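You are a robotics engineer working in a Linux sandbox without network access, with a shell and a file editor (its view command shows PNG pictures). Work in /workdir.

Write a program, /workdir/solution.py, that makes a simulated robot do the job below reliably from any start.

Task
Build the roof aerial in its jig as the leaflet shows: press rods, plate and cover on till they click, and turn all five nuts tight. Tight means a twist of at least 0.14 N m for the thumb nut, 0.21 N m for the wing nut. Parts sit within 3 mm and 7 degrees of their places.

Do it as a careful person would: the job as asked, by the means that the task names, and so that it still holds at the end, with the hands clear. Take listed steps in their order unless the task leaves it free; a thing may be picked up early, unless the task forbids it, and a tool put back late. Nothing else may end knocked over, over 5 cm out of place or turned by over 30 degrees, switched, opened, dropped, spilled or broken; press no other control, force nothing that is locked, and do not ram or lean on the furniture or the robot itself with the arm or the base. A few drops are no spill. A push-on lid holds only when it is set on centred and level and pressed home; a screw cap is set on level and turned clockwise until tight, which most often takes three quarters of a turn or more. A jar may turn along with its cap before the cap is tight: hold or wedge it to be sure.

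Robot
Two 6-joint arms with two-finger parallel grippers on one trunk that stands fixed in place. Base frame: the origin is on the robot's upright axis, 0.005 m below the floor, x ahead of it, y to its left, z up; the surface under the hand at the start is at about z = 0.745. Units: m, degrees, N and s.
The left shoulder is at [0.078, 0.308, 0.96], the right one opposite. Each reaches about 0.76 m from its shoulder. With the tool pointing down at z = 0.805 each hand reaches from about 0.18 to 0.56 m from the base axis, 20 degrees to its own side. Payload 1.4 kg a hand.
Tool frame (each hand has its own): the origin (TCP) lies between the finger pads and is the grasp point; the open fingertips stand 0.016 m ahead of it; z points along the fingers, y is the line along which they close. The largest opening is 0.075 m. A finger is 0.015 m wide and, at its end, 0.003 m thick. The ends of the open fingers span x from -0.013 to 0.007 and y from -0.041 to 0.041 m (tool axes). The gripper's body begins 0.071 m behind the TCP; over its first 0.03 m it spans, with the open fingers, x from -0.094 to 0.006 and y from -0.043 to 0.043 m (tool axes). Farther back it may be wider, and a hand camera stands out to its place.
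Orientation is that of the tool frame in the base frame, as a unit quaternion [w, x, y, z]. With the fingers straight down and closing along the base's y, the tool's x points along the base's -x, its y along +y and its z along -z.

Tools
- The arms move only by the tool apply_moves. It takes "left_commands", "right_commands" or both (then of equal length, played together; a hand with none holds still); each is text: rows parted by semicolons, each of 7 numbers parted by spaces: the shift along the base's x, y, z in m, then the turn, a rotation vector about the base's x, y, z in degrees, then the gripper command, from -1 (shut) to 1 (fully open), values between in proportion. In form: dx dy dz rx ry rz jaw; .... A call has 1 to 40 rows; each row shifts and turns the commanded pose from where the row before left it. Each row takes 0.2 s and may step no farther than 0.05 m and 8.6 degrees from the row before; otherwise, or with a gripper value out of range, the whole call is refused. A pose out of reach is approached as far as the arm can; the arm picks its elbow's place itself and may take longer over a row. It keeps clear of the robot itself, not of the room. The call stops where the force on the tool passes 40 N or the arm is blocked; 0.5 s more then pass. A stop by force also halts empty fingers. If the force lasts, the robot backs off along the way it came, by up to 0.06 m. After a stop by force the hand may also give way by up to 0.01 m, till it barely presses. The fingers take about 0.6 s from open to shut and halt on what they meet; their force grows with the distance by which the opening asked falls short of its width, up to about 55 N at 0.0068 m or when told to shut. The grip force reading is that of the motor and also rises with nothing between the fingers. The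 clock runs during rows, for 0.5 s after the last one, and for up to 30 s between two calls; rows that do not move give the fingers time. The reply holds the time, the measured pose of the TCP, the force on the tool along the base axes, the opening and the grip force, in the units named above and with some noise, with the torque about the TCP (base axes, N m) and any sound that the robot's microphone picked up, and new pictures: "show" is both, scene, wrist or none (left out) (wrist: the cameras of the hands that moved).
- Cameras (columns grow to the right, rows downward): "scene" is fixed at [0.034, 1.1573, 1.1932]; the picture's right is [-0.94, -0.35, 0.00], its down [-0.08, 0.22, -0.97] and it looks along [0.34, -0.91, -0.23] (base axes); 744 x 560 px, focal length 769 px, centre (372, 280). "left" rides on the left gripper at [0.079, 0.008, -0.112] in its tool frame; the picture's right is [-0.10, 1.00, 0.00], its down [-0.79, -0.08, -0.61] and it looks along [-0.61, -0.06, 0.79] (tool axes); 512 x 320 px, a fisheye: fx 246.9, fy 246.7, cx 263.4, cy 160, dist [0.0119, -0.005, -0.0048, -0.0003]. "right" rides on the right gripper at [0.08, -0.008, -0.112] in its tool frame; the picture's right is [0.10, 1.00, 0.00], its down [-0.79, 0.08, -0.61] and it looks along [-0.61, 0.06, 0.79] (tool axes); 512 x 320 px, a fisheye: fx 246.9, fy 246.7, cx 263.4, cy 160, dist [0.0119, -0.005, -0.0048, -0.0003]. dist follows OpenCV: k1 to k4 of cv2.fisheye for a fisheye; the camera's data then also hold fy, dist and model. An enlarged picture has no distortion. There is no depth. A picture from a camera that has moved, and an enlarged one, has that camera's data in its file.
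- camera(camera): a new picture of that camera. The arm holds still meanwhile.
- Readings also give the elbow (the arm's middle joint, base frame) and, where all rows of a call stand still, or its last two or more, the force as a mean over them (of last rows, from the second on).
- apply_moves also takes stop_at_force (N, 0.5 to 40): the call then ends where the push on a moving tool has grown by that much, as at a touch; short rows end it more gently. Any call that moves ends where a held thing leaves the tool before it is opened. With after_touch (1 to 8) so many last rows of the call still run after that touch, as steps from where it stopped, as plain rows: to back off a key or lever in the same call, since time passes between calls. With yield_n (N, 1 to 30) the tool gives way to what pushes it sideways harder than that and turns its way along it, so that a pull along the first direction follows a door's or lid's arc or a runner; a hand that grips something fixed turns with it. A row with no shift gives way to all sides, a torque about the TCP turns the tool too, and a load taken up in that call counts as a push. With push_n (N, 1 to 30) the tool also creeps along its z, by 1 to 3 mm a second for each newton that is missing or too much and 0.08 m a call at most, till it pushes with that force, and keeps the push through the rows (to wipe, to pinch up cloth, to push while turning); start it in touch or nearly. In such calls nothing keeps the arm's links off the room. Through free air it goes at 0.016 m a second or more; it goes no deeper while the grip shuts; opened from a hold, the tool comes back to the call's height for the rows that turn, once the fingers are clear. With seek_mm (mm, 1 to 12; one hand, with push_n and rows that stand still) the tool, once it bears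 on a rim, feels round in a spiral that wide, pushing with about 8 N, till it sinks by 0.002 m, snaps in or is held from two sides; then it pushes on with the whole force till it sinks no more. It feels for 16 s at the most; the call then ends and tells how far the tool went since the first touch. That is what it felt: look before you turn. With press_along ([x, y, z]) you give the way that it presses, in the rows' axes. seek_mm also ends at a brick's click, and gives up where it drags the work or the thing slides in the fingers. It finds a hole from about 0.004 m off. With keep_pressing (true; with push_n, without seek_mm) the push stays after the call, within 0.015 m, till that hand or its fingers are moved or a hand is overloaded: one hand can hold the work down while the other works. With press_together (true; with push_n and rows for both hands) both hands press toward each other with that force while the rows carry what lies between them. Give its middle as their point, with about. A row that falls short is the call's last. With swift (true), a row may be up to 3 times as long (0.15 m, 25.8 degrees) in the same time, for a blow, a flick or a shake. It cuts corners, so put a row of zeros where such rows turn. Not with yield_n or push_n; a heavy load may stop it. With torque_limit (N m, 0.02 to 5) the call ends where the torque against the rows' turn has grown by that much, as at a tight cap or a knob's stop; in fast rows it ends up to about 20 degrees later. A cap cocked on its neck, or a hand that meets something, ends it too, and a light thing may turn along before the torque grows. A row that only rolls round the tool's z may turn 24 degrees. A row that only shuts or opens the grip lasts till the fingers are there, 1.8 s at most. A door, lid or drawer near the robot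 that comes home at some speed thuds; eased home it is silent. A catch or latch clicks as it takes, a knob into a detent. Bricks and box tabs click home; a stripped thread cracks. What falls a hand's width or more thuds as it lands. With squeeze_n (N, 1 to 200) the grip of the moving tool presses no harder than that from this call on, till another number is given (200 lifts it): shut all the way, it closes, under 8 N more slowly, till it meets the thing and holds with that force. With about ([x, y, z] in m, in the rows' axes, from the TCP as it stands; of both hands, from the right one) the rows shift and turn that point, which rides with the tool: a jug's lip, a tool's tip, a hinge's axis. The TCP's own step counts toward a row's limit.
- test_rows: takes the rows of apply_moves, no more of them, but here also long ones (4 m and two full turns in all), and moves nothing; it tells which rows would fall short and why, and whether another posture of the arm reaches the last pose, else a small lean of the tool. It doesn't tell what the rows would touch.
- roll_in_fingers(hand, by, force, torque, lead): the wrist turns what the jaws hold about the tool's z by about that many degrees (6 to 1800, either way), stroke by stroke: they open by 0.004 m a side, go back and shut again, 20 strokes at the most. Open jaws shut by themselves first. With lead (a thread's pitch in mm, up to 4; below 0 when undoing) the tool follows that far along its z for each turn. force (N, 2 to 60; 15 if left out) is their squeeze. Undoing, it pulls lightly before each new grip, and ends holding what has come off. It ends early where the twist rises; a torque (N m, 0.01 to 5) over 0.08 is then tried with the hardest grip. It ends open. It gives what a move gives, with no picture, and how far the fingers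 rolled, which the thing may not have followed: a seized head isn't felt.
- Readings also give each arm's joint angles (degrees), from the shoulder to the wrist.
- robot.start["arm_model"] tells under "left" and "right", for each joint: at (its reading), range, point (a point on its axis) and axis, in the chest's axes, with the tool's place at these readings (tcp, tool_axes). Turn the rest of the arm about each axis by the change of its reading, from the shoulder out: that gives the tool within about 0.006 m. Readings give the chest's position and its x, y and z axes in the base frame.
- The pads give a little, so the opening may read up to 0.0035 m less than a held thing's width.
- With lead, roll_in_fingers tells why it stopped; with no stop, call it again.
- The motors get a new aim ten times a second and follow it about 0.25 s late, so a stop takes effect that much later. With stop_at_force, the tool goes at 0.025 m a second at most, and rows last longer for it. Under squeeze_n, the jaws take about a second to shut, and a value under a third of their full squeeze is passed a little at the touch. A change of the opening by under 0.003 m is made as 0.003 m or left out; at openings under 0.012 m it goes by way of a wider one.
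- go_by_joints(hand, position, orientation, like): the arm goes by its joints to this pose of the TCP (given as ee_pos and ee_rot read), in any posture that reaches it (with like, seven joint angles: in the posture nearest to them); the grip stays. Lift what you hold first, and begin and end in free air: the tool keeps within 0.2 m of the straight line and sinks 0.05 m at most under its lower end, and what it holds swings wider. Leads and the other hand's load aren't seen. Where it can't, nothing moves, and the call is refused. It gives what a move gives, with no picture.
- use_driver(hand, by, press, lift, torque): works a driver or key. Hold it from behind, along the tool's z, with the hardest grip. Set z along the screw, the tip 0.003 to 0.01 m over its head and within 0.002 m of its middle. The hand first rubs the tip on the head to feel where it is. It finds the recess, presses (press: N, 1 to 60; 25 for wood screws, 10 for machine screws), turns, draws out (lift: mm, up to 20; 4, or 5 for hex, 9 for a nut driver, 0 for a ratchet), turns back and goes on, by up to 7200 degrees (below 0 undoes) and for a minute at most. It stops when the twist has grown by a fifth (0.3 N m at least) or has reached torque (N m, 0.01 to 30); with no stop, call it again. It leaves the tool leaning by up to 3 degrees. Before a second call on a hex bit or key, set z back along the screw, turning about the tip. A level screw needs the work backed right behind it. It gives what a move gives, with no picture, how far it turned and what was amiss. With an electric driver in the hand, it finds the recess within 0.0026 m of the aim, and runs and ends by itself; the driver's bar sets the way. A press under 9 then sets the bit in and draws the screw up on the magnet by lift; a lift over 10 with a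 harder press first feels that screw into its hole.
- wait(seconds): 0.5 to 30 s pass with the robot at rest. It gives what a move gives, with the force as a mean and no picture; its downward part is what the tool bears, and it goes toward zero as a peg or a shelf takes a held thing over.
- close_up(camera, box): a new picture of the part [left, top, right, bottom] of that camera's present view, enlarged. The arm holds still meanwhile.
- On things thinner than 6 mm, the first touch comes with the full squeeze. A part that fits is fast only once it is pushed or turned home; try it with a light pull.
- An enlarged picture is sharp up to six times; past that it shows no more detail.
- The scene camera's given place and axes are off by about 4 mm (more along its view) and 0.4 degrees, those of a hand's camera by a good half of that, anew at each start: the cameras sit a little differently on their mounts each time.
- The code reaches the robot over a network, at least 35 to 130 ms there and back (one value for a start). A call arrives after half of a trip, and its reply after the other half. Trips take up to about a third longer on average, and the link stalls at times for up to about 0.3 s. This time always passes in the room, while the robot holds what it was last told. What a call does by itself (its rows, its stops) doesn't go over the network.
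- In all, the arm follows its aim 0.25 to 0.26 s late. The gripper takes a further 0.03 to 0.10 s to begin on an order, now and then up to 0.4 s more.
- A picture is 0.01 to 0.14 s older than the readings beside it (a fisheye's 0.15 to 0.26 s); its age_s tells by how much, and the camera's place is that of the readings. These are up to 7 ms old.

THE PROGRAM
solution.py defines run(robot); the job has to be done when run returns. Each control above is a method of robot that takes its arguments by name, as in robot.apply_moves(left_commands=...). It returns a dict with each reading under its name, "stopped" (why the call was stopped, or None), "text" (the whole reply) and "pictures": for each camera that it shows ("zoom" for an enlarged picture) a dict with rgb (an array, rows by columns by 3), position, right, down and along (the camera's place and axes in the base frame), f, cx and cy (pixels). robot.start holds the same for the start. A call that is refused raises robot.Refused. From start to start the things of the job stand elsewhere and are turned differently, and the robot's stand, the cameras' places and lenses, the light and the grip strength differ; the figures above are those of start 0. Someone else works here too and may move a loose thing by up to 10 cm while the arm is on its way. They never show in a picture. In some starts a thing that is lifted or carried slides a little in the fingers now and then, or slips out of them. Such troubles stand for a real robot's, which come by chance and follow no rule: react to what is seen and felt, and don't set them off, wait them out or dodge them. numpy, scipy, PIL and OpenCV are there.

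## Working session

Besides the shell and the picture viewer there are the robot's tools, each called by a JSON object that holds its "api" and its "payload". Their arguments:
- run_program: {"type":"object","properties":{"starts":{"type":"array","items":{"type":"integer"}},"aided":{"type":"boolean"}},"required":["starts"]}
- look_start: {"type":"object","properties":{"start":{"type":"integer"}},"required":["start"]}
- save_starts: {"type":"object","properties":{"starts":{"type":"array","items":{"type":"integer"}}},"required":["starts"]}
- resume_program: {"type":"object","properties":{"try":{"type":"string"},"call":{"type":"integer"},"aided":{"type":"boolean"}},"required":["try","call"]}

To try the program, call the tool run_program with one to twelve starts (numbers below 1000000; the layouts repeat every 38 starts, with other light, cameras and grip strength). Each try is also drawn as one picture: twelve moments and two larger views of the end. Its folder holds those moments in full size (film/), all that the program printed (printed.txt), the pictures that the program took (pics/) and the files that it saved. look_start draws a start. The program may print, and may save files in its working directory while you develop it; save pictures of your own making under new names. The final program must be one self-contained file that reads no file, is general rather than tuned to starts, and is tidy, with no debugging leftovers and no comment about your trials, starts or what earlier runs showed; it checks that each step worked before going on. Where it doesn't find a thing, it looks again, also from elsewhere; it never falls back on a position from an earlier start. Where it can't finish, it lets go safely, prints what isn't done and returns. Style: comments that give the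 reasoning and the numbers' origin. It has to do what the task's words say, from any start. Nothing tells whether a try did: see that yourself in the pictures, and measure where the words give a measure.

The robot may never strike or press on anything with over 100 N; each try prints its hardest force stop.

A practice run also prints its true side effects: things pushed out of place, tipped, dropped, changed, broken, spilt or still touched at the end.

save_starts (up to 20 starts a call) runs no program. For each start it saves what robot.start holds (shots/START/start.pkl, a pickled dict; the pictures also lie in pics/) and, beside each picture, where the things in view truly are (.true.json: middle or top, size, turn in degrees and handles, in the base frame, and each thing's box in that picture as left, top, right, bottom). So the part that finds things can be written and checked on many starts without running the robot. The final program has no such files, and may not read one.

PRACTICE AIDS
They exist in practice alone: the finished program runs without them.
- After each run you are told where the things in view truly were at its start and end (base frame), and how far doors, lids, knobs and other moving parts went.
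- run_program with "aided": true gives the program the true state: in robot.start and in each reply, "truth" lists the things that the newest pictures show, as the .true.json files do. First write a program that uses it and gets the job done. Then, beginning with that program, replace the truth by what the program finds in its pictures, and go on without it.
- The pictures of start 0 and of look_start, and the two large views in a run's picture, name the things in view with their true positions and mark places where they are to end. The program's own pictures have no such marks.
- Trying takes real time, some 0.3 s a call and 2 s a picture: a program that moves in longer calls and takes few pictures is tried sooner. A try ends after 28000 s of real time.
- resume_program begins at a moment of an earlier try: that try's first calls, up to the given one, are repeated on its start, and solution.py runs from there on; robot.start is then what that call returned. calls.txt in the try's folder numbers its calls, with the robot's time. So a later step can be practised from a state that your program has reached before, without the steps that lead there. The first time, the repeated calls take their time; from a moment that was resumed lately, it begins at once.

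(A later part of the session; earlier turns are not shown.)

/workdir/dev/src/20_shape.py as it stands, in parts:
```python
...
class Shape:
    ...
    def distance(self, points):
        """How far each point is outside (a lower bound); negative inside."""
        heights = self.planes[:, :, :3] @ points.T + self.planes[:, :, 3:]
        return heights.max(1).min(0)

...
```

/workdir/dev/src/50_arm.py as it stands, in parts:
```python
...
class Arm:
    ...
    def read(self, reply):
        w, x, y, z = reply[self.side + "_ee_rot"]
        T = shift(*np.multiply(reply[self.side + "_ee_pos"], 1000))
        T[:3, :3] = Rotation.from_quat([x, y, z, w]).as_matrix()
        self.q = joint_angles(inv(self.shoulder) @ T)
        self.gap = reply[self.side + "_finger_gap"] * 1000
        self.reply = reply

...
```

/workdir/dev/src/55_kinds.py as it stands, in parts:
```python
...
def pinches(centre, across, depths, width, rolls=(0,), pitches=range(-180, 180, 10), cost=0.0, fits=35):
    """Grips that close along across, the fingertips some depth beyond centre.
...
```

```bash
cd /workdir; cat dev/src/55_kinds.py dev/src/60_sight.py dev/src/65_bench.py
```

```text
# ----------------------------------------------------------------------------
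# The kinds of part: how each can lie, and how it can be gripped
# ----------------------------------------------------------------------------

Grip = namedtuple("Grip", "T width cost fits")


def pinches(centre, across, depths, width, rolls=(0,), pitches=range(-180, 180, 10), cost=0.0, fits=35):
    """Grips that close along across, the fingertips some depth beyond centre.

    They are pitched about the closing line and rolled out of it. Those within
    fits degrees of upright may also put the part in its place.
    """
    centre, across = np.array(centre, float), unit(np.array(across, float))
    side = unit(np.cross(Z, across)) if abs(across[2]) < 0.999 else Y
    for s, depth, roll, pitch in itertools.product(SIDES, depths, rolls, pitches):
        T = shift(*centre) @ rotation_of([s * side, s * across, np.cross(side, across)])
        T = T @ turn(Y * (180 + pitch)) @ turn(X * roll) @ shift(0, 0, depth - FINGERTIP)
        awkward = cost + abs(roll) / 30 + 0.3 * depths.index(depth)
        yield Grip(T, width, awkward, angle(T[:3, 2], -Z) < fits)


class Kind:
    """rests are the turns from upright in which it can lie; order is its symmetry about z.

    Set down leaning about topple by up to that vector's length, it still comes to stand.
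    """

    def __init__(self, name, shape, colour, order, grips, rests=(), topple=None):
        self.name, self.shape, self.colour, self.order = name, shape, colour, order
        self.rests = [self.grounded(turn(r)) for r in [0 * Z, *rests]]
        self.leanings = [] if topple is None else [self.grounded(turn(topple * s)) for s in SIDES]
        self.grips = [g for g in map(self.closed, itertools.chain(*grips)) if g]

    def grounded(self, T):
        return shift(0, 0, -at(T, self.shape.corners)[:, 2].min()) @ T

    def closed(self, grip):
        """The grip centred on what lies between the blades, unless more than was meant does."""
        points = at(inv(grip.T), self.shape.cloud)
        between = points[FINGER.distance(points * [1, 0, 1] + Y) < 0, 1]
        if len(between) and abs(np.ptp(between) - grip.width) < 3.5 and PALM.distance(points).min() > 5:
            return grip._replace(T=grip.T @ shift(0, (between.min() + between.max()) / 2, 0),
                                 width=np.ptp(between))

    def alike(self, T):
        return [T @ turn(Z * a) for a in range(0, 360, 360 // self.order)]


def level(degrees):
    return np.array([np.cos(degrees * RAD), np.sin(degrees * RAD), 0])


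def rod_kind(name, half, colour):
    grips = [pinches((0, 0, 20), X, (5.5, 4), 16),
             pinches((0, 0, 6), Y, (3.5, 1.5), 27.6, cost=0.2, fits=0)]
    for y, a in itertools.product((-26, 26, 17 - half, half - 17), range(0, 360, 10)):
        grips.append(pinches((0, y, 19.5), level(a)[[0, 2, 1]], (4.5,), 8, cost=abs(y) / 100, fits=0,
                             pitches=np.arange(-45, 46, 15) + 180 * (a >= 180)))
    return Kind(name, rod_shape(half), colour, 2, grips, [Y * 90, Y * -90, Y * 180], Y * 12)


def make_kinds():
    rolls = (0, -8, 8, -16, 16, -24, 24)
    kinds = [
        rod_kind("short rod", 60, "red"), rod_kind("medium rod", 68, "yellow"), rod_kind("long rod", 76, "blue"),
        Kind("plate", plate_shape(), "black", 2, [pinches((0, 0, 17), X, (4, 2), 50)]),
        Kind("dipole", dipole_shape(), "white", 1,
             [pinches((23, 24 * s, 6.5), X, (6,), 7) for s in SIDES]),
        Kind("balun", balun_shape(), "green", 2,
             [pinches((0, 0, 9), X, (4.5,), 16), pinches((0, 0, 9), Y, (4.5, 2), 11.4)]),
        Kind("thumb nut", thumb_nut_shape(), "yellow", 24,
             [pinches((0, 0, 11.5), level(a), (4.5,), 22.4) for a in range(0, 180, 30)]),
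        Kind("cover", cover_shape(), "white", 2, [pinches((0, 0, 20), X, (8,), 50, rolls[:5])]),
        Kind("reflector", reflector_shape(), "black", 1,
             [pinches((-22.3, 0, 95), X, (10,), 12), pinches((4, 0, 13.4), Y, (4,), 27.8)]),
        Kind("washer", washer_shape(), "white", 24,
             [pinches((0, 0, 2), level(a), (3, 1.2), 23.2) for a in range(0, 180, 30)]),
        Kind("wing nut", wing_nut_shape(), "grey", 24,
             [pinches((0, 0, 14), X, (4, 2), 32.6), pinches((0, 0, 6), Y, (3.5,), 13.4)],
             [X * 88, X * -88], X * 20),
        Kind("saddle", saddle_shape(), "black", 2,
             [pinches((x, 0, 8), Y, (5, 2), 24, rolls) for x in (-16, 16)]),
        Kind("strap", strap_shape(), "yellow", 2,
             [pinches((x, 0, z), Y, (7, 5), 24, rolls) for x, z in ((0, 12), (-18, 2), (18, 2))]),
    ]
    return {kind.name: kind for kind in kinds}


# ----------------------------------------------------------------------------
# Fitting a shape's edges to a picture
# ----------------------------------------------------------------------------

class Fit:
    """A shape's pose T in a camera's axes, moved till its edges meet the picture's.

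    spread is the covariance of the first guess. in_sight tells which points (camera
    axes) nothing hides. score is the share of the visible edges that were found.
    """

    def __init__(self, picture, shape, T, spread, in_sight):
        self.picture, self.shape, self.in_sight = picture, shape, in_sight
        self.guess, self.T, self.spread = T, T, spread
        self.stiffness = np.linalg.inv(spread)
        self.score = self.length = 0.0

    def edges(self, border=3):
        points, tangents, weights = self.shape.outline(inv(self.T)[:3, 3])
        keep = np.flatnonzero(self.picture.shows(at(self.T, points), border))
        keep = keep[self.in_sight(at(self.T, points[keep]))]
        self.length, self.share = weights[keep].sum(), weights[keep].sum() / weights.sum()
        return points[keep], tangents[keep], weights[keep]

    def strain(self):
        away = as_six(inv(self.guess) @ self.T)
        return away @ self.stiffness @ away

    def shifted(self, count=1):
        """Copies slid to where the edges match best within the spread, the best first."""
        points, tangents, weights = self.edges(-20)
        if self.length < 8:
            return []
        uv, normals, _ = self.picture.trace(self.T, points, tangents)
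        middle = np.average(points, 0, weights)
        _, ways, slopes = self.picture.trace(self.T, np.array([middle] * 2), self.T[:2, :3])
        slope = np.linalg.solve(ways, slopes)
        scatter = slope @ self.spread @ slope.T
        far = min(3 * np.sqrt(np.linalg.eigvalsh(scatter)[1]) + 4, 200)
        size = np.sqrt(np.var(uv, 0).sum())
        step = 2 if size < 30 and far < 70 else 4 if size < 90 or far < 50 else 8
        reach = int(far / step) + 1
        scores = self.picture.shift_scores(uv, normals, weights / (self.length + 5), step, reach)
        moves = (np.indices(scores.shape)[::-1].transpose(1, 2, 0) - reach) * step
        scores = scores - 0.005 * ((moves @ np.linalg.inv(scatter + 4 * np.eye(2))) * moves).sum(2)
        peaks = np.argwhere(scores >= cv2.dilate(scores, np.ones((5, 5))))
        copies = []
        for peak in sorted(map(tuple, peaks), key=lambda p: -scores[p])[:count]:
            other = copy.copy(self)
            other.T = self.T @ nudge(self.spread @ slope.T @ np.linalg.solve(scatter, moves[peak]))
            other.score, other.blur = scores[peak], step
            copies.append(other)
        return copies

    def refine(self):
        blur = 1.5 * self.blur
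        while True:
            points, tangents, weights = self.edges()
            if self.length < 8:
                self.score = 0.0
                return self
            uv, normals, slopes = self.picture.trace(self.T, points, tangents)
            offsets, clear = self.picture.edges_near(uv, normals, int(3 * blur + 2))
            away, step = as_six(inv(self.guess) @ self.T), np.zeros(6)
            for _ in range(6):
                # Each sample is drawn to the edges near it, the more the clearer and nearer.
                misses = offsets - (slopes @ step)[:, None]
                pull = clear * np.exp(-0.5 * (misses / blur) ** 2)
                total = pull.sum(1) + 1e-9
                found = weights * total / (total + 0.15)
                # Errors along an edge go together, so 10 mm of it count as one reading.
                trust = found / blur ** 2 / 10
                self.information = slopes.T @ (slopes * trust[:, None])
                self.pull = slopes.T @ (trust * (pull * misses).sum(1) / total)
                step += np.linalg.solve(self.information + self.stiffness,
                                        self.pull - self.stiffness @ (away + step))
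            self.T = self.T @ nudge(step)
            self.score = found.sum() / (self.length + 5)
            if blur < 1.3:
                return self
            blur = max(blur * 0.6, 1.2)

    def best(self):
        """The best fit from several starts, also turned about the least known axis."""
        variances, axes = np.linalg.eigh(self.spread[3:, 3:])
        sigma = np.sqrt(variances[2])
        way = self.spread[:, 3:] @ axes[:, 2] / variances[2]
        # A step of turn moves the shape's rim by about ten pixels.
        radius = min(self.shape.radius * self.picture.f[0] / norm(self.T[:3, 3]), 300)
        step = 10 / radius / RAD
        count = min(round(2.5 * sigma / step), 6)
        starts = []
        for k in range(-count, count + 1):
            self.T = self.guess @ nudge(way * k * step)
            starts += self.shifted(2)
        starts.sort(key=lambda fit: 0.004 * fit.strain() - fit.score)
        fits = [fit.refine() for fit in starts[:3]]
        return max(fits, key=lambda fit: fit.score - 0.004 * fit.strain(), default=self)

    def reading(self):
        """The pose by the picture alone, and its covariance."""
        noise = np.linalg.inv(self.information + np.diag(about(50, 50) ** -2.0))
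        T = self.T @ nudge((noise @ self.pull).clip(-3, 3))
        # The models are true to 0.1 mm or so, which tells most on a small thing's distance.
        eye = inv(self.T)[:3, 3] - self.shape.middle
        depth = eye * 0.1 / min(self.shape.radius, 60)
        noise += covariance(about(0.1, 0.15 / min(self.shape.radius, 60) / RAD))
        noise[:3, :3] += np.outer(depth, depth)
        return T, noise


# ----------------------------------------------------------------------------
# The bench: what is where, measuring it, and moving about without touching it
# ----------------------------------------------------------------------------

# The leaflet on its stand behind the jig, the window sill above it, and the wall.
BACKDROP = Shape([Solid([(x, y, z) for x, z in ((192, 0), (316, 265), (400, 0)) for y in (-198, 228)]),
                  box((330, 400), 600, (235, 290)), box((400, 450), 600, (0, 600))], spacing=50)
# The robot's platform and shoulders, in its base frame.
TRUNK = Shape([box((-200, 160), 440, (780, 860))]
              + [tube((60, 300 * s, 860), (60, 300 * s, 1020), 62) for s in SIDES], spacing=50)

# How a loose thing may differ from its last known pose, and a held one from its last hold.
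STRAY = [3, 3, 0.2, 0.3, 0.3, 4]
SLIP = [2, 0.7, 2, 2, 5, 2]


class GiveUp(Exception):
    """A step can't be done."""


class Thing:
    def __init__(self, kind, belief):
        self.kind, self.shape = kind, kind.shape
        self.place = Unknown(belief, np.eye(4), about(0, 0))  # in its holder's axes, or the world's
        self.holder = None
        self.known = self.fitted = False

    def pose(self):
        return self.holder.pose() @ self.place.value if self.holder else self.place.value

    def middle(self):
        return at(self.pose(), self.shape.middle)

    def level_spread(self, spread):
        """A covariance for its pose, from deviations along and about the world's axes."""
        return covariance(spread, inv(self.pose()) @ shift(*self.middle()))


class Bench:
    def __init__(self, robot):
        self.robot = robot
        self.belief = Belief(12 + len(STEPS))
        self.stand = Unknown(self.belief, np.eye(4), about(0, 0))  # the jig in the base frame
        self.arms = [Arm(robot, side, self.belief, self.stand) for side in ("left", "right")]
        self.fisheye = Lens(robot.start["pictures"]["left"])
        self.kinds = make_kinds()
        self.jig = Thing(Kind("jig", jig_shape(), None, 1, []), self.belief)
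        self.jig.known = self.jig.fitted = True
        self.parts = [Thing(self.kinds[step.kind], self.belief) for step in STEPS]
        self.rests = np.empty((0, 3))  # the blocks on which thin parts lay

    def standing(self, but=None):
        return [t for t in [self.jig, *self.parts] if t.known and not t.holder and t is not but]

    def cloud(self, but=None):
        return np.concatenate([at(t.pose(), t.shape.cloud) for t in self.standing(but)])

    # --- measuring

    def seen_by(self, arm, thing):
        """The thing's pose in the axes of the arm's camera."""
        camera = arm.mount.estimate() if thing.holder else arm.camera()
        return camera.inverse() @ thing.place.estimate()

    def sight_test(self, arm, but=None):
        """A function that tells which points, in the camera's axes, nothing hides."""
        camera = arm.pose() @ arm.mount.value
        others = [t for t in self.standing() + [arm.held] if t and t is not but]
        others = [(t.shape, inv(t.pose()) @ camera) for t in others]

        def in_sight(points):
            clear = ~arm.hides(points)
            rays = unit(points)
            for shape, T in others:
                near = norm(np.cross(rays, at(inv(T), shape.middle)), axis=1) < shape.radius + 2
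                near = np.flatnonzero(near & clear)
                if len(near):
                    clear[near] = ~shape.hides(at(T, points[near] - rays[near]), T[:3, 3], 0.3)
            return clear

        return in_sight

    def close_up(self, arm, points, margin=8):
        """A picture that takes in these points of the world and a margin (mm) round them."""
        points = at(inv(arm.pose() @ arm.mount.value), points)
        uv = self.fisheye.pixels(points)
        size = np.ptp(uv, axis=0).max() + 2 * margin * self.fisheye.f[0] / norm(points, axis=1).mean()
        # A frame of 86 pixels is enlarged six times, past which it shows no more.
        half = np.clip(size, 86, 230) // 2
        middle = np.clip((uv.min(0) + uv.max(0)) // 2, half, self.fisheye.size - half)
        return arm.snap([*(middle - half), *(middle + half)])

    def measure(self, arm, picture, thing, least=0.4):
        """Fits a thing to a picture and takes the result in; tells whether it was there."""
        def predict():
            return self.seen_by(arm, thing)

        if thing.holder:
            doubt = covariance(SLIP, inv(thing.place.value) @ shift(0, 0, 10))
        else:
            doubt = thing.level_spread(about(0.7, 0.1) if thing is self.jig else STRAY)
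        guess = predict()
        fit = Fit(picture, thing.shape, guess.T, self.belief.spread(guess) + doubt,
                  self.sight_test(arm, thing)).best()
        if fit.score >= least:
            T, noise = fit.reading()
            surprise = self.belief.surprise(guess, T, noise)  #dev
            for share in (0.01, 0.1, 1):
                if self.belief.surprise(guess, T, noise) > 4.5:
                    if thing is self.jig:
                        arm.slack.loosen(covariance(about(5, 1)) * share)
                    else:
                        thing.place.loosen(doubt * share)
            self.belief.update(predict, T, noise)
        DEV.fit(self, arm, thing, fit, guess, locals().get("surprise"))  #dev
        return fit.score >= least

    def look(self, arm, thing, margin=8):
        picture = self.close_up(arm, at(thing.pose(), thing.shape.corners), margin)
        return self.measure(arm, picture, thing)

    # --- keeping clear

    def reach_cost(self, arm, T):
        """For tool poses: near 0 in the middle of the joints' ranges, infinite at their ends."""
        q = arm.rough_angles(T)
        # The elbow keeps well bent: near straight, a millimetre moves it by degrees.
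        room = np.minimum(q - LOWEST, HIGHEST - q) - [5, 5, 17, 2.5, 2.5, 2.5]
        return np.where(room.min(-1) > 0, 0.4 * np.exp(-abs(room) / 8).sum(-1), np.inf)

    def clearance(self, T, gap, cloud, floor=0.0):
        """How far the hand at pose T keeps from the points and the floor.

        Its pose is known to a degree or two, so less counts the farther from the fingertips.
        """
        tip = Z * FINGERTIP
        hand = hand_points(gap)
        room = (at(T, hand)[:, 2] - floor - 0.03 * (FINGERTIP - hand[:, 2])).min()
        points = at(inv(T), cloud)
        points = points[(abs(points - [0, 0, -90]) < [130, 80, 130]).all(1)]
        for shape, p in ((FINGER, np.c_[points[:, 0], abs(points[:, 1]) - gap / 2, points[:, 2]]),
                         (PALM, points[points[:, 2] < -35])):
            if len(p):
                room = min(room, (shape.distance(p) - 0.03 * abs(p - tip)[:, 2]).min())
        return room

    def elbow_room(self, arm, T, q):
        """How far the arm keeps from the backdrop and its hand from the robot itself."""
        hand = at(T, hand_points(arm.gap))
        poses = [arm.stand() @ link for link in links(q)]
        motor = at(poses[3], [[-45, 0, 74]])
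        upper = at(inv(poses[1]), hand)
        upper[:, 2] -= upper[:, 2].clip(0, 264)
        return min(BACKDROP.distance(hand).min() - 4, BACKDROP.distance(motor).min() - 55, motor[0, 2] - 50,
                   TRUNK.distance(at(self.stand.value, hand)).min() - 16, norm(upper, axis=1).min() - 55)

    def way_is_clear(self, arm, stops, cloud):
        """Whether the arm can swing through these joint angles; it may start and end close to things."""
        ends = [at(arm.pose(q), PALM.corners[::4]) for q in (stops[0], stops[-1])]
        for a, b in zip(stops, stops[1:]):
            count = int(abs(b - a) @ [8, 8, 5, 4, 3, 2] / 25) + 2
            for t in np.arange(1, count + 1) / count:
                q = a + (b - a) * t
                T = arm.pose(q)
                gone = min(norm(at(T, PALM.corners[::4]) - end, axis=1).mean() for end in ends)
                need = min(22, 0.35 * gone - 3)
                if (self.clearance(T, arm.opening if not arm.held else arm.gap, cloud) < need
                        or self.elbow_room(arm, T, q) < need / 2 - 6):
                    return False
                if arm.held:
                    P, shape = T @ arm.held.place.value, arm.held.shape
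                    near = cloud[norm(cloud - at(P, shape.middle), axis=1) < shape.radius + need]
                    if min(at(P, shape.corners)[:, 2].min(),
                           shape.distance(at(inv(P), near)).min(initial=99)) < need:
                        return False
        return True

    def travel(self, arm, T):
        """Takes the tool to a pose over everything that stands between."""
        for other in self.arms:
            if other is not arm:
                self.park(other)
        self.swing(arm, arm.angles(T).clip(LOWEST, HIGHEST))

    def park(self, arm):
        aside = np.array([35 * arm.sign, 0, 92, 78, 0, 0])
        if abs(arm.goal - aside).max() > 5:
            self.swing(arm, aside)

    def swing(self, arm, end):
        def raised(q, height):
            T = arm.pose(q)
            inward = (arm.stand() - T)[:3, 3] * [1, 1, 0]
            lift = Z + unit(inward) * np.clip((norm(inward) - 330) / 500, -0.3, 0.5)
            return arm.angles(shift(*lift * max(height - T[2, 3], 0)) @ T).clip(LOWEST + [3, 3, 17, 3, 3, 3],
                                                                                HIGHEST - 3)

        cloud = self.cloud()
        cloud = cloud[::2]
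        for _ in range(3):
            arm.regain()
            start = arm.goal
            ways = [[end]]
            for height in (100, 130, 160, 200, 250, 300):
                a, b = raised(start, height), raised(end, height)
                ways += [[raised((start + end) / 2, height), end], [a, b, end],
                         [a, raised((a + b) / 2, height + 20), b, end]]
            way = next((w for w in ways if self.way_is_clear(arm, [start, *w], cloud)), None)
            DEV.say("swing", arm.side, way and [w is way for w in ways].index(True))  #dev
            if way is None:
                raise GiveUp("no clear way for the arm")
            if arm.swing(*[q for q, last in zip(way, [start, *way]) if abs(q - last).max() > 0.01]):
                return
        raise GiveUp("the arm is stopped on its way")


@functools.lru_cache(64)
def hand_points(gap):
    finger = FINGER.corners + Y * gap / 2
    return np.concatenate([finger, finger * [1, -1, 1], PALM.corners])
```

```bash
cd /workdir; cat dev/src/70_plan.py dev/devtools.py dev/build.py dev/off.py dev/tplan.py dev/mont.py
```

```text
# ----------------------------------------------------------------------------
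# Choosing arms and grips. A part that lies on its side or too far off is first
# set down on the mat, once or twice, till one grip suits both it and its seat.
# ----------------------------------------------------------------------------

STANDOFF = 38  # mm short of a grip, from where the camera sees the part past the fingers
Move = namedtuple("Move", "arm grip target final")


class Planner:
    def __init__(self, bench, thing, seats=()):
        self.bench, self.thing, self.seats = bench, thing, list(seats)
        self.cloud = bench.cloud(but=thing)
        self.grips = list(thing.kind.grips)
        if thing.holder:
            T = inv(thing.place.value)
            self.grips.append(Grip(T, thing.holder.gap + 1, 0, angle(T[:3, 2], -Z) < 40))

    def opening(self, arm, P, grip):
        """How wide to open round the part at pose P, and a cost for how tight it is there."""
        bench, T = self.bench, P @ grip.T
        corners = at(P, self.thing.shape.corners)
        # Past the mat's edge a part lies lower, and so may the fingers.
        floor = min(0, at(P, self.thing.shape.middle)[2] - 8) if corners[:, 2].min() < -2 else 0
        cloud = self.cloud[norm(self.cloud - T[:3, 3], axis=1) < 230]
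        back = T @ shift(0, 0, -STANDOFF)
        if all(bench.elbow_room(arm, W, arm.rough_angles(W)) > 0 for W in (T, back)):
            shut = bench.clearance(T, grip.width, cloud, floor)
            if shut > 0 and bench.clearance(back, grip.width + 14, cloud, floor) > 3:
                for side, cost in ((7, 0), (4.5, 0.15), (3, 0.5)):
                    room = min(shut, bench.clearance(T, grip.width + 2 * side, cloud, floor))
                    if room > (0 if side == 3 else min(shut - 0.3, 1.5)):
                        return grip.width + 2 * side, cost + 0.5 * np.exp(-room / 1.5)
        return grip.width + 6, np.inf

    def costs(self, poses, allowed=True):
        """By pose of the part, arm and grip: how awkward it is for the arm alone."""
        grips = np.array([g.T for g in self.grips])
        own = np.array([g.cost for g in self.grips])
        table = np.full((len(poses), 2, len(grips)), np.inf, np.float32)
        hands = np.array([at(g.T, hand_points(round(g.width) + 5)) for g in self.grips])
        above = {}
        for row, P in zip(table, poses):
            key = tuple(P[2].round(3))
            if key not in above:
                floor = min(0, at(P, self.thing.shape.corners)[:, 2].min())
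                above[key] = np.flatnonzero(((hands @ P[2, :3]).min(1) + P[2, 3] > floor) & allowed)
            T = P @ grips[above[key]]
            lean = np.arccos(-T[:, 2, 2].clip(-1, 1)) / RAD
            for cells, arm in zip(row, self.bench.arms):
                cells[above[key]] = (0.5 + own[above[key]] / 2 + (lean / 55) ** 2 + lean / 200
                                     + np.maximum(self.bench.reach_cost(arm, T),
                                                  self.bench.reach_cost(arm, shift(0, 0, STANDOFF) @ T)))
        return table.reshape(len(poses), -1)

    def spots(self):
        """Poses in which the part may be let go on the mat, and for each the one it then takes."""
        bench, kind = self.bench, self.thing.kind
        taken = KDTree(np.r_[self.cloud, bench.rests][:, :2])

        def free(points):
            return np.minimum(taken.query(points[:, :2])[0], (MAT - abs(points[:, :2])).min(1) + 10)

        grid = np.array([(x, y, 0.0) for x in range(-150, 151, 10) for y in range(-430, 431, 10)])
        spots = []
        for arm in bench.arms:
            reach = norm((grid - arm.stand()[:3, 3])[:, :2], axis=1)
            merit = free(grid).clip(None, 70) - 0.15 * (abs(reach - 370) - 50).clip(0)
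            for _ in range(5):
                spots.append(grid[merit.argmax()])
                merit[norm(grid - spots[-1], axis=1) < 70] = -np.inf
        poses, becomes = [], []
        for spot, yaw in itertools.product(np.unique(spots, axis=0), range(0, 360, 30)):
            for k, rest in enumerate(kind.rests):
                ground = shift(*spot) @ turn(Z * yaw) @ shift(*-at(rest, kind.shape.middle) * [1, 1, 0])
                if free(at(ground @ rest, kind.shape.cloud[::5])).min() > 16:
                    for lying in [rest] + kind.leanings * (k == 0):
                        becomes.append(len(poses) if lying is rest else becomes[-1])
                        poses.append(ground @ lying)
        return poses, becomes

    def route(self, spots=(), becomes=()):
        """The cost and the first move of the cheapest way to a seat.

        Nearness to other things is slow to check, so that is done only along the way
        that looks cheapest, till one stands up to it.
        """
        thing, count = self.thing, len(self.grips)
        poses = [thing.pose(), *self.seats, *spots]
        first = 1 + len(self.seats)
        table = np.vstack([self.costs(poses[:1]), self.costs(self.seats, np.array([g.fits for g in self.grips]))]
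                          + ([self.costs(spots)] if spots else []))
        becomes = np.r_[np.arange(first), np.array(becomes, int) + first]
        table[becomes != np.arange(len(poses))] += 0.25
        checked = np.zeros(table.shape, bool)
        if thing.holder:
            table[0], checked[0] = np.inf, True
            table[0, (self.bench.arms.index(thing.holder) + 1) * count - 1] = 0
        useful = np.flatnonzero(np.isfinite(table[1:]).any(0))
        if not len(useful):
            return np.inf, None
        table, checked = table[:, useful], checked[:, useful]

        def hold(column):
            side, index = divmod(useful[column], count)
            return self.bench.arms[side], self.grips[index]

        for _ in range(2000):
            # togo[k]: the cost from each pose to a seat in at most k moves.
            togo, held = [np.where((np.arange(len(poses)) < first) & (np.arange(len(poses)) > 0), 0, np.inf)], []
            for _ in range(4 if spots else 1):
                open_rows = np.isfinite(togo[-1][becomes])
                held.append((table[open_rows] + togo[-1][becomes][open_rows, None].astype(np.float32)).min(0))
                togo.append(np.minimum(togo[-1], (table + held[-1]).min(1)))
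                cost, togo[-1][0] = togo[-1][0], np.inf
            if not np.isfinite(cost):
                break
            row, cells = 0, []
            for after, carrying in zip(togo[-2::-1], held[::-1]):
                columns = np.argsort(table[row] + carrying)[:4]
                cells += [(row, c) for c in columns[::-1]]
                row = (table[:, columns[0]] + after[becomes]).argmin()
                cells.append((row, columns[0]))
                if row < first:
                    break
                row = becomes[row]
            if all(checked[cell] for cell in cells):
                row, column = cells[min(4, len(useful))]
                return cost, Move(*hold(column), poses[row], row < first)
            for row, column in cells:
                if not checked[row, column] and np.isfinite(table[row, column]):
                    arm, grip = hold(column)
                    table[row, column] += self.opening(arm, poses[row], grip)[1]
                checked[row, column] = True
        return np.inf, None

    def next_move(self):
        cost, move = self.route()
        # Two moves cost about 3 at the least.
        if cost > 3.5:
            cost, move = self.route(*self.spots())
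        DEV.plan(self, cost, move)  #dev
        return move


# appended to development builds only
import os,sys,time,pickle
np.set_printoptions(suppress=True,linewidth=200,precision=1)
class DEV:
    out=sys.stdout; n=0; calls=0; t=0; t0=time.time(); draw=True; dir='.'
    @staticmethod
    def say(*a): print('[%d %.0fs w%.0f]'%(DEV.calls,DEV.t,time.time()-DEV.t0),*[round(float(x),2) if isinstance(x,(float,np.floating)) else x for x in a],file=DEV.out,flush=True)
    @staticmethod
    def show(fit,tag):
        DEV.n+=1
        if not DEV.draw: return
        im=np.ascontiguousarray(fit.picture.rgb[...,::-1]).astype(np.uint8)
        for T,c in((fit.guess,(0,160,255)),(fit.T,(255,0,255))):
            f=copy.copy(fit); f.T=T
            for u in np.round(fit.picture.pixels(at(T,f.edges()[0]))).astype(int)[::2 if c[0]==0 else 1]: im[u[1]:u[1]+2,u[0]:u[0]+2]=c
        cv2.imwrite(DEV.dir+'/f%04d_%03d_%s.jpg'%(DEV.calls,DEV.n,tag.replace(' ','')),im)
    @staticmethod
    def fit(bench,arm,thing,fit,guess,surprise):
        DEV.show(fit,thing.kind.name)
        W=thing.pose(); c=shift(*(thing.shape.middle if thing is not bench.jig else (0,arm.pose()[1,3],46))); d=as_six(inv(guess.T@c)@fit.T@c)
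        DEV.say('  fit',DEV.n,arm.side[0],thing.kind.name,'held' if thing.holder else '','sc',fit.score,'len',round(fit.length),'d',W[:3,:3]@d[:3],W[:3,:3]@d[3:],'sur',surprise)
    @staticmethod
    def plan(p,cost,m):
        if not m: return DEV.say('plan',p.thing.kind.name,'NONE',as_six(p.thing.pose()))
        P=p.thing.pose()
        DEV.say('plan',p.thing.kind.name,cost,m.arm.side,'final' if m.final else 'via',P[:3,3],'->',m.target[:3,3],'up %.0f %.0f'%(angle(P[:3,2],Z),angle(m.target[:3,2],Z)),'w',m.grip.width,'tip',at(m.grip.T,Z*16),'lean %.0f %.0f'%(angle((P@m.grip.T)[:3,2],-Z),angle((m.target@m.grip.T)[:3,2],-Z)))
class Spy:
    def __init__(s,r): s.r=r; s.start=r.start; s.Refused=r.Refused; s.log=[]; s.truth=r.start.get('truth',[])
    def __getattr__(s,n):
        def f(**k):
            r=getattr(s.r,n)(**k); DEV.calls+=1; DEV.t=r.get('time_s',DEV.t); s.truth=r.get('truth',s.truth)
            odd=[l for l in r['text'].split('\n') if not re.match(r'(left|right)(_| joints)|chest|time_s',l)] if n not in('camera','close_up') else []
            if odd: DEV.say('  !!',n,odd)
            return r
        return f
def truth_jig(truth):
    g=lambda n:[t for t in truth if t['name']==n][0]
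    bal,dip=g('balun board'),g('dipole loop'); d=np.subtract(bal['centre'],dip['centre'])
    J=turn(Z*(bearing(d)-bearing([136,582.6]))); J[:3,3]=np.multiply(dip['centre'],1000)-at(J,[0,-342.6,0]); J[2,3]=bal['foot_top_z'][0]*1000-10
    return J
NAMES={'short director rod':'short rod','medium director rod':'medium rod','long director rod':'long rod','terminal plate':'plate','terminal cover':'cover','dipole loop':'dipole','balun board':'balun','thumb nut':'thumb nut','reflector grid':'reflector','nylon washer':'washer','mast saddle':'saddle','mast strap':'strap','wing nut':'wing nut'}
def truth_poses(kinds,truth,J):
    for t in truth:
        if t['name'] in NAMES:
            k=kinds[NAMES[t['name']]]
            yield k,inv(J)@shift(*np.multiply(t['centre'],1000))@turn(Z*t['yaw'])@turn(Y*t['tilt'])@shift(*-k.shape.middle)
import glob,sys,re
def source(dev=True):
    s=''.join(open(f).read() for f in sorted(glob.glob('/workdir/dev/src/*.py')))
    if dev: return s+open('/workdir/dev/devtools.py').read()
    return ''.join(l for l in s.splitlines(True) if not l.rstrip().endswith('#dev')).rstrip()+'\n'
if __name__=='__main__':
    s=source(False) if sys.argv[1]=='final' else source()+open('/workdir/dev/'+sys.argv[1]).read()
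    compile(s,'s','exec'); open('/workdir/solution.py','w').write(s); print(len(s.splitlines()),'lines')
import os
os.environ['OPENBLAS_NUM_THREADS']='1'
import build,glob,json
open('/tmp/dev_%d.py'%os.getpid(),'w').write(build.source())
exec(compile(build.source(),'/tmp/dev_%d.py'%os.getpid(),'exec'))
from types import SimpleNamespace as NS
_k=[]
_mk=make_kinds
def make_kinds():
    if not _k: _k.append(_mk())
    return _k[0]
def offline(s,cls=None):
    st=pickle.load(open(f'/workdir/shots/{s}/start.pkl','rb'))
    tr=list({(t['name'],tuple(t['centre'])):t for f in glob.glob(f'/workdir/shots/{s}/pics/*.true.json') for t in json.load(open(f))['things']}.values())
    b=(cls or Bench)(NS(start=st)); J=truth_jig(tr); b.stand.value=J
    for k,T in truth_poses(b.kinds,tr,J):
        t=next(t for t in b.parts if t.kind is k and not t.known); t.known=True; t.place.value=k.grounded(T) if abs(at(T,k.shape.corners)[:,2].min())<1.5 else T
    return b
from off import *
t=time.time(); print({k.name:(len(k.grips),sum(g.fits for g in k.grips),len(k.shape.cloud)) for k in make_kinds().values()},time.time()-t)
for s in map(int,sys.argv[1:]):
    b=offline(s); print('START',s,b.stand.value[:3,3]); rng=np.random.default_rng(s)
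    for t,p in zip([t for t in b.parts if t.kind.name=='wing nut'],[(47,-100),(-48,-58),(-150,-243)]):
        t.known=True; t.place.value=shift(*p,0)@turn(Z*rng.uniform(0,360))@t.kind.rests[1]
    for st in STEPS:
        c=[t for t in b.parts if t.kind.name==st.kind and t.known and not t.fitted]
        if not c: continue
        t=min(c,key=lambda t:-t.pose()[2,2])
        for k in range(5):
            m=Planner(b,t,t.kind.alike(shift(0,0,st.entry if st.finish=='screw' else 0 if st.finish else 3)@st.seat)).next_move()
            if not m or m.final: break
            R=m.target.copy(); tilt=angle(R[:3,2],Z)
            t.place.value=t.kind.grounded(turn_about(R[:3,3],unit(np.cross(R[:3,2],Z))*tilt)@R) if tilt<30 else R
        t.place.value=st.seat; t.fitted=True
import sys,os
from PIL import Image, ImageDraw
def mont(files,cols,scale=1.0,out='/workdir/dev/m.png'):
    ims=[Image.open(f).convert('RGB') for f in files]
    ims=[i.resize((int(i.width*scale),int(i.height*scale)),Image.LANCZOS) for i in ims]
    w=max(i.width for i in ims);h=max(i.height for i in ims)
    W=Image.new('RGB',(w*cols,h*((len(ims)+cols-1)//cols)))
    for k,i in enumerate(ims):
        ImageDraw.Draw(i).text((2,2),os.path.basename(files[k])[:-4],fill=(255,0,255))
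        W.paste(i,((k%cols)*w,(k//cols)*h))
    W.save(out)
if __name__=='__main__': mont(sys.argv[3:],int(sys.argv[1]),float(sys.argv[2]))
```

View /workdir/start0/pics/000_scene.png

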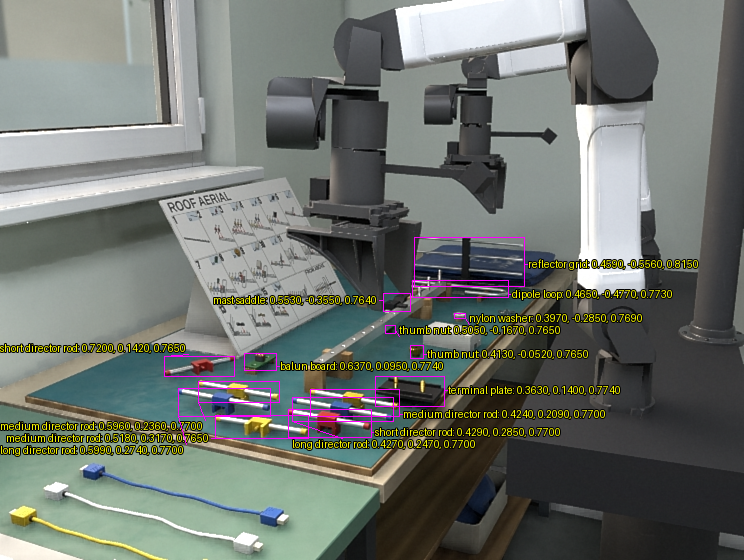

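```bash
cd /workdir/dev; python3 - <<'E'
s=open('src/55_kinds.py').read()
s=s.replace("""        between = points[FINGER.distance(points * [1, 0, 1] + Y) < 0, 1]
""","""        between = points[FINGER.distance(points * [1, 0, 1] + Y) < 0, 1]
        between = between[abs(between) < grip.width / 2 + 16]
""")
s=s.replace("""             [pinches((23, 24 * s, 6.5), X, (6,), 7) for s in SIDES]),""","""             [pinches((x, y * s, 6.5), X, (6,), width) for s in SIDES for x, y, width in ((23, 24, 7), (0, 56, 53.5))]),""")
open('src/55_kinds.py','w').write(s)
E
(python3 tplan.py 0 1 2 3 4 5 6 7 8 9 > /tmp/p1.txt 2>&1 &  python3 tplan.py 10 11 12 13 14 15 16 17 18 19 > /tmp/p2.txt 2>&1; wait); head -24 /tmp/p1.txt | cut -c1-200; cat /tmp/p1.txt /tmp/p2.txt | grep -E "START|NONE|Error"| cut -c1-150
```

```text
{'short rod': (1661, np.int64(28), 829), 'medium rod': (1696, np.int64(28), 889), 'long rod': (1693, np.int64(28), 929), 'plate': (144, np.int64(28), 1612), 'dipole': (160, np.int64(56), 1559), 'balun
START 0 [ 486.5 -135.1  757. ]
[0 0s w4] plan short rod 1.4 left final [-83.7 415.6   0. ] -> [  0.  279.6  34. ] up 0 0 w 16.0 tip [-0.   1.  14.6] lean 10 10
[0 0s w5] plan short rod NONE [204.7 298.1   8.   25.4  87.4 -25.4]
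[0 0s w5] plan medium rod 1.54 left final [-84.  339.5   0. ] -> [  0.  203.6  34. ] up 0 0 w 16.0 tip [-0.   1.  14.6] lean 10 10
[0 0s w5] plan medium rod 1.9 left final [ 86.  377.2   0. ] -> [  0.  165.6  34. ] up 0 0 w 16.0 tip [-0.   1.9 14.8] lean 20 20
[0 0s w6] plan medium rod 6.52 left via [  3.  466.2   8. ] -> [-110.   -10.     1.7] up 90 12 w 7.88 tip [ 4.3 27.2 18.7] lean 18 69
[0 0s w6] plan medium rod 1.88 right final [-110.  -10.    0.] -> [  0.  127.6  34. ] up 0 0 w 16.0 tip [-0.   1.9 14.8] lean 20 20
[0 0s w6] plan long rod 2.45 left final [-83.3 377.6   0. ] -> [ 0.  89.6 34. ] up 0 0 w 16.0 tip [-0.   2.8 15.2] lean 30 30
[0 0s w6] plan long rod 2.62 left final [ 86.6 415.3   0. ] -> [ 0.  51.6 34. ] up 0 0 w 16.0 tip [-0.   2.8 15.2] lean 30 30
[0 0s w6] plan plate 2.67 right final [-140.5  266.8    0. ] -> [ 0.  -4.1 34. ] up 0 0 w 50.0 tip [ 0.   1.  15.3] lean 30 30
[0 0s w6] plan dipole 1.05 right final [  -0.  -345.2   11. ] -> [  0.  -27.6  54. ] up 0 0 w 52.93 tip [ -0.2 -56.    0.5] lean 0 0
[0 0s w6] plan balun NONE [135.8 239.1  10.    0.    0.   -0.4]
[0 0s w6] plan thumb nut 2.0 right final [-78.6  78.3   0. ] -> [21.  -4.1 68. ] up 0 0 w 22.34 tip [1.1 1.9 7.6] lean 30 30
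[0 0s w7] plan thumb nut NONE [ 20.5 -30.7   0.    0.    0.  -73.4]
[0 0s w7] plan reflector 1.43 right final [  -1.  -422.6    2.2] -> [   0.  -119.9   37.5] up 0 0 w 27.8 tip [4.  0.  9.4] lean 0 0
[0 0s w7] plan washer 1.46 right final [ -79.9 -155.2   10. ] -> [   0.  -142.1   53. ] up 0 0 w 23.2 tip [ 0.   0.5 -1. ] lean 10 10
[0 0s w7] plan wing nut NONE [-48.  -58.    6.7  64.4  72.9  75.5]
[0 0s w7] plan saddle 1.2 right final [  80.2 -215.3    0. ] -> [   0.  -228.1   49. ] up 0 0 w 24.0 tip [16.  0.  3.] lean 0 0
[0 0s w8] plan strap 1.93 right final [ 142.3 -215.4    9.2] -> [   0.  -228.1   63. ] up 0 0 w 25.61 tip [0.  2.  5.3] lean 16 16
[0 0s w8] plan wing nut 3.68 right via [-150.  -243.     6.7] -> [ -40.  -370.     2.3] up 88 20 w 32.6 tip [ 0.  -3.5 12. ] lean 28 40
[0 0s w8] plan wing nut 1.07 right final [ -40. -370.    0.] -> [   0.  -194.1   74. ] up 0 0 w 32.6 tip [ 0.  0. 10.] lean 0 0
[0 0s w8] plan wing nut NONE [  47.  -100.     6.7   44.1  -96.   -99.4]
START 1 [468.5 -61.9 749. ]
START 0 [ 486.5 -135.1  757. ]
[0 0s w5] plan short rod NONE [204.7 298.1   8.   25.4  87.4 -25.4]
[0 0s w6] plan balun NONE [135.8 239.1  10.    0.    0.   -0.4]
[0 0s w7] plan thumb nut NONE [ 20.5 -30.7   0.    0.    0.  -73.4]
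[0 0s w7] plan wing nut NONE [-48.  -58.    6.7  64.4  72.9  75.5]
[0 0s w8] plan wing nut NONE [  47.  -100.     6.7   44.1  -96.   -99.4]
START 1 [468.5 -61.9 749. ]
[0 0s w10] plan thumb nut NONE [-64.7 -20.    0.    0.    0.  155.6]
[0 0s w10] plan thumb nut NONE [ 145.1   94.6    0.    -0.    -0.  -150.4]
[0 0s w11] plan wing nut NONE [  47.  -100.     6.7    4.6 -122.9 -127.2]
[0 0s w12] plan wing nut NONE [-48.  -58.    6.7  87.2 -13.7 -14.2]
START 2 [471.9 -43.6 758. ]
[0 0s w15] plan thumb nut NONE [ 119.4   78.8    0.    -0.    -0.  -139. ]
[0 0s w15] plan wing nut NONE [  47.  -100.     6.7   65.8   70.8   73.3]
[0 0s w16] plan wing nut NONE [-48.  -58.    6.7  58.9  80.2  83.1]
START 3 [385.6  64.6 761. ]
[0 0s w20] plan thumb nut NONE [-38.8  72.3   0.    0.    0.   29.1]
[0 0s w21] plan wing nut NONE [  47.  -100.     6.7   85.7   23.6   24.5]
[0 0s w21] plan wing nut NONE [-48.  -58.    6.7  69.9  64.4  66.7]
START 4 [ 364.3 -112.2  746. ]
[0 0s w27] plan plate NONE [-159.6  218.8    0.     0.     0.   -18.1]
[0 0s w27] plan thumb nut NONE [ 23.2 -35.3   0.    0.    0.   88.9]
[0 0s w28] plan thumb nut NONE [  62.7   31.5    0.    -0.    -0.  -165.1]
[0 0s w29] plan wing nut NONE [  47.  -100.     6.7   87.   -15.7  -16.3]
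[0 0s w30] plan wing nut NONE [ -48.   -58.     6.7    4.4 -123.  -127.3]
[0 0s w30] plan wing nut NONE [-150.  -243.     6.7   87.8   -6.6   -6.8]
START 5 [ 385.4 -104.7  746. ]
[0 0s w34] plan thumb nut NONE [ 62.8 -10.7   0.    0.    0.  -53.9]
[0 0s w35] plan wing nut NONE [  47.  -100.     6.7   75.8  -53.3  -55.2]
[0 0s w35] plan wing nut NONE [-48.  -58.    6.7  76.2 -52.5 -54.4]
[0 0s w36] plan wing nut NONE [-150.  -243.     6.7    5.9 -122.2 -126.6]
START 6 [529.3 -78.7 742. ]
[0 0s w36] plan medium rod NONE [215.6 311.2   8.   49.   80.  -49. ]
[0 0s w39] plan wing nut NONE [  47.  -100.     6.7   14.2 -117.8 -122. ]
[0 0s w40] plan strap NONE [ 141.6 -215.4   10.2    0.     0.   -90. ]
[0 0s w40] plan wing nut NONE [-48.  -58.    6.7  49.   91.3  94.5]
START 7 [358.7  68.  760. ]
[0 0s w43] plan plate NONE [-117.5  252.4    0.     0.     0.   108.9]
[0 0s w44] plan thumb nut NONE [36.8 58.9  0.   0.   0.  47.9]
[0 0s w46] plan wing nut NONE [  47.  -100.     6.7   41.   -98.8 -102.3]
[0 0s w46] plan wing nut NONE [-48.  -58.    6.7  84.7 -28.3 -29.3]
START 8 [ 521.3 -101.5  747. ]
[0 0s w48] plan balun NONE [135.8 239.2  10.    0.    0.    0.4]
[0 0s w49] plan thumb nut NONE [-21.5  18.3   0.    0.    0.   24.4]
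[0 0s w50] plan wing nut NONE [  47.  -100.     6.7   52.8   87.3   90.4]
[0 0s w50] plan wing nut NONE [-48.  -58.    6.7  87.9  -3.5  -3.6]
START 9 [443.9  20.5 746. ]
[0 0s w55] plan medium rod NONE [-48.1 443.    8.  -59.3  75.1  59.3]
[0 0s w56] plan thumb nut NONE [ 71.1  81.8   0.   -0.   -0.  -92.4]
[0 0s w57] plan thumb nut NONE [ -33.5   58.3    0.    -0.    -0.  -164.4]
[0 0s w57] plan wing nut NONE [  47.  -100.     6.7   82.7  -35.7  -37. ]
[0 0s w60] plan wing nut NONE [-48.  -58.    6.7  61.2  77.3  80. ]
START 10 [414.5 -84.1 759. ]
[0 0s w7] plan thumb nut NONE [-57.6  15.7   0.    0.    0.   91.4]
[0 0s w8] plan wing nut NONE [  47.  -100.     6.7   87.4  -12.2  -12.6]
[0 0s w8] plan wing nut NONE [-48.  -58.    6.7  74.2  56.7  58.7]
START 11 [397.9  -3.9 759. ]
[0 0s w14] plan plate NONE [-102.1  211.8    0.     0.     0.    -0. ]
[0 0s w15] plan thumb nut NONE [129.  -33.4   0.    0.    0.  131. ]
[0 0s w15] plan cover NONE [-101.5   27.6    0.     0.     0.    67. ]
[0 0s w16] plan wing nut NONE [  47.  -100.     6.7   82.8   35.4   36.6]
[0 0s w17] plan wing nut NONE [-48.  -58.    6.7   0.3 124.9 129.3]
START 12 [432.7  83.8 746. ]
[0 0s w24] plan wing nut NONE [-48.  -58.    6.7  87.1 -14.7 -15.2]
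[0 0s w26] plan wing nut NONE [  47.  -100.     6.7   67.7   68.    70.4]
START 13 [405.7 -82.5 745. ]
[0 0s w31] plan thumb nut NONE [24.1 42.2  0.   0.   0.  11.6]
[0 0s w32] plan wing nut NONE [  47.  -100.     6.7   82.2  -37.2  -38.5]
[0 0s w32] plan wing nut NONE [-48.  -58.    6.7  81.4 -39.8 -41.2]
START 14 [378.3  81.4 761. ]
[0 0s w37] plan thumb nut NONE [30.4 18.5  0.   0.   0.  -7.1]
[0 0s w38] plan wing nut NONE [  47.  -100.     6.7   78.9  -46.3  -48. ]
[0 0s w39] plan wing nut NONE [-48.  -58.    6.7  44.6  95.5  98.9]
START 15 [509.   23.6 762. ]
[0 0s w43] plan short rod NONE [192.9 284.7   8.  -27.8  86.8  27.8]
[0 0s w44] plan thumb nut NONE [ -40.    -4.9    0.    -0.    -0.  -177.5]
[0 0s w44] plan cover NONE [-91.7  77.6   0.    0.    0.   34.5]
[0 0s w45] plan wing nut NONE [  47.  -100.     6.7   57.1  -82.4  -85.4]
[0 0s w46] plan wing nut NONE [-48.  -58.    6.7  77.2 -50.4 -52.2]
START 16 [406.5 -32.4 754. ]
[0 0s w52] plan thumb nut NONE [-64.8  47.5   0.    0.    0.  -38.1]
[0 0s w53] plan thumb nut NONE [ 62.7  64.    0.    0.    0.  -48.1]
[0 0s w55] plan wing nut NONE [  47.  -100.     6.7   23.9 -111.8 -115.8]
[0 0s w55] plan wing nut NONE [-48.  -58.    6.7  24.6 111.3 115.3]
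START 17 [388.9 -95.4 755. ]
[0 0s w60] plan thumb nut NONE [-27.7  52.    0.    0.    0.  176.8]
[0 0s w60] plan wing nut NONE [  47.  -100.     6.7   80.4  -42.5  -44. ]
[0 0s w61] plan wing nut NONE [-48.  -58.    6.7  79.8  44.2  45.7]
START 18 [520.6  13.9 751. ]
[0 0s w63] plan long rod NONE [161.  466.1   8.  -81.5  60.5  81.5]
[0 0s w65] plan balun NONE [135.9 239.6  10.    0.    0.   -0.2]
[0 0s w65] plan thumb nut NONE [135.1  54.2   0.    0.    0.  -42.2]
[0 0s w65] plan thumb nut NONE [ 138.2  128.5    0.    -0.    -0.  -127.2]
[0 0s w66] plan wing nut NONE [-48.  -58.    6.7  62.  -76.2 -78.9]
[0 0s w67] plan wing nut NONE [  47.  -100.     6.7   34.2  104.4  108.1]
START 19 [476.5   6.1 752. ]
[0 0s w71] plan thumb nut NONE [ -49.4   77.     0.    -0.    -0.  -136.4]
[0 0s w71] plan wing nut NONE [  47.  -100.     6.7   27.9  109.1  113. ]
[0 0s w72] plan wing nut NONE [-48.  -58.    6.7  86.3 -20.5 -21.2]
```

```bash
cd /workdir; cat dev/t4.py | head -60; head -5 runs/009*/calls.txt | cut -c1-200 | head -12; grep -n "def " dev/cal5.py | head -20; ls runs/004_start5 | head; ls runs/004_start5/pics | wc -l
```

```text
from cal1 import *
def ortho(pic,C,c,z,half,s):
    g=np.arange(-half,half,1/s); xx,yy=np.meshgrid(g,-g); P=np.stack([xx+c[0],yy+c[1],xx*0+z],-1)
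    return sample(pic.rgb,pic.pixels(at(inv(C),P)))[...,::-1].astype(np.uint8).copy()
if __name__=='__main__':
  rows=[]
  for run in['../runs/004_start5','../runs/004_start10']:
    P,objs=pickle.load(open(run+'/cal2.pkl','rb')); J=objs[0][1]
    xx,yy=np.meshgrid(np.arange(330,-270,-.7),np.arange(600,-560,-.7),indexing='ij'); G=np.stack([xx,yy,xx*0],-1); best=np.zeros(xx.shape); out=np.zeros((*xx.shape,3),np.uint8)
    for v in P:
        if v['score']<.5: continue
        C=inv(J)@v['T']; Q=at(inv(C),G); st=unit(C[:3,3]-G)[...,2]
        for c in v['pics']:
            pic=Lens({**c,'rgb':np.zeros((512,512))}); uv=pic.pixels(Q); sc=st*pic.shows(Q)*(uv[...,1]<380); k=sc>best; best[k]=sc[k]; out[k]=sample(cv2.imread(c['file']),uv)[k]
    for y in range(600,-560,-50):
        cv2.putText(out,str(y),(int((600-y)/.7),12),0,.4,(255,255,255))
        for x in range(300,-270,-50): cv2.circle(out,(int((600-y)/.7),int((330-x)/.7)),1,(255,0,255),-1); cv2.putText(out,str(x),(0,int((330-x)/.7)),0,.4,(255,255,255))
    rows.append(out)
  cv2.imwrite('a.png',np.vstack(rows))
  d='../runs/006_start16/pics/'
  cv2.imwrite('m.png',np.hstack([cv2.resize(cv2.imread(d+'%03d_zoom.png'%n)[y-110:y+110,x-110:x+110],None,fx=2,fy=2,interpolation=cv2.INTER_CUBIC) for n,x,y in[(25,340,250),(27,160,350),(34,360,310),(47,115,310)]]))
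==> runs/009_start1/calls.txt <==
1 3.2 s apply_moves
2 5.3 s apply_moves
3 6.5 s apply_moves
4 7.3 s apply_moves
5 8.3 s apply_moves

==> runs/009_start5/calls.txt <==
1 2.6 s apply_moves
2 5.2 s apply_moves
3 6.6 s apply_moves
4 7.4 s apply_moves
19:def vis2(pic,C,h,objs,S,border=3):
cal.pkl
cal2.pkl
cal5.pkl
calls.txt
film
film.png
log.pkl
out.txt
pics
printed.txt
366
```

```bash
cd /workdir; python3 dev/mont.py 2 1.0 shots/0/pics/000_left.png shots/0/pics/000_right.png shots/4/pics/000_left.png shots/4/pics/000_right.png shots/18/pics/000_left.png shots/18/pics/000_right.png
```

```text
(no output)
```

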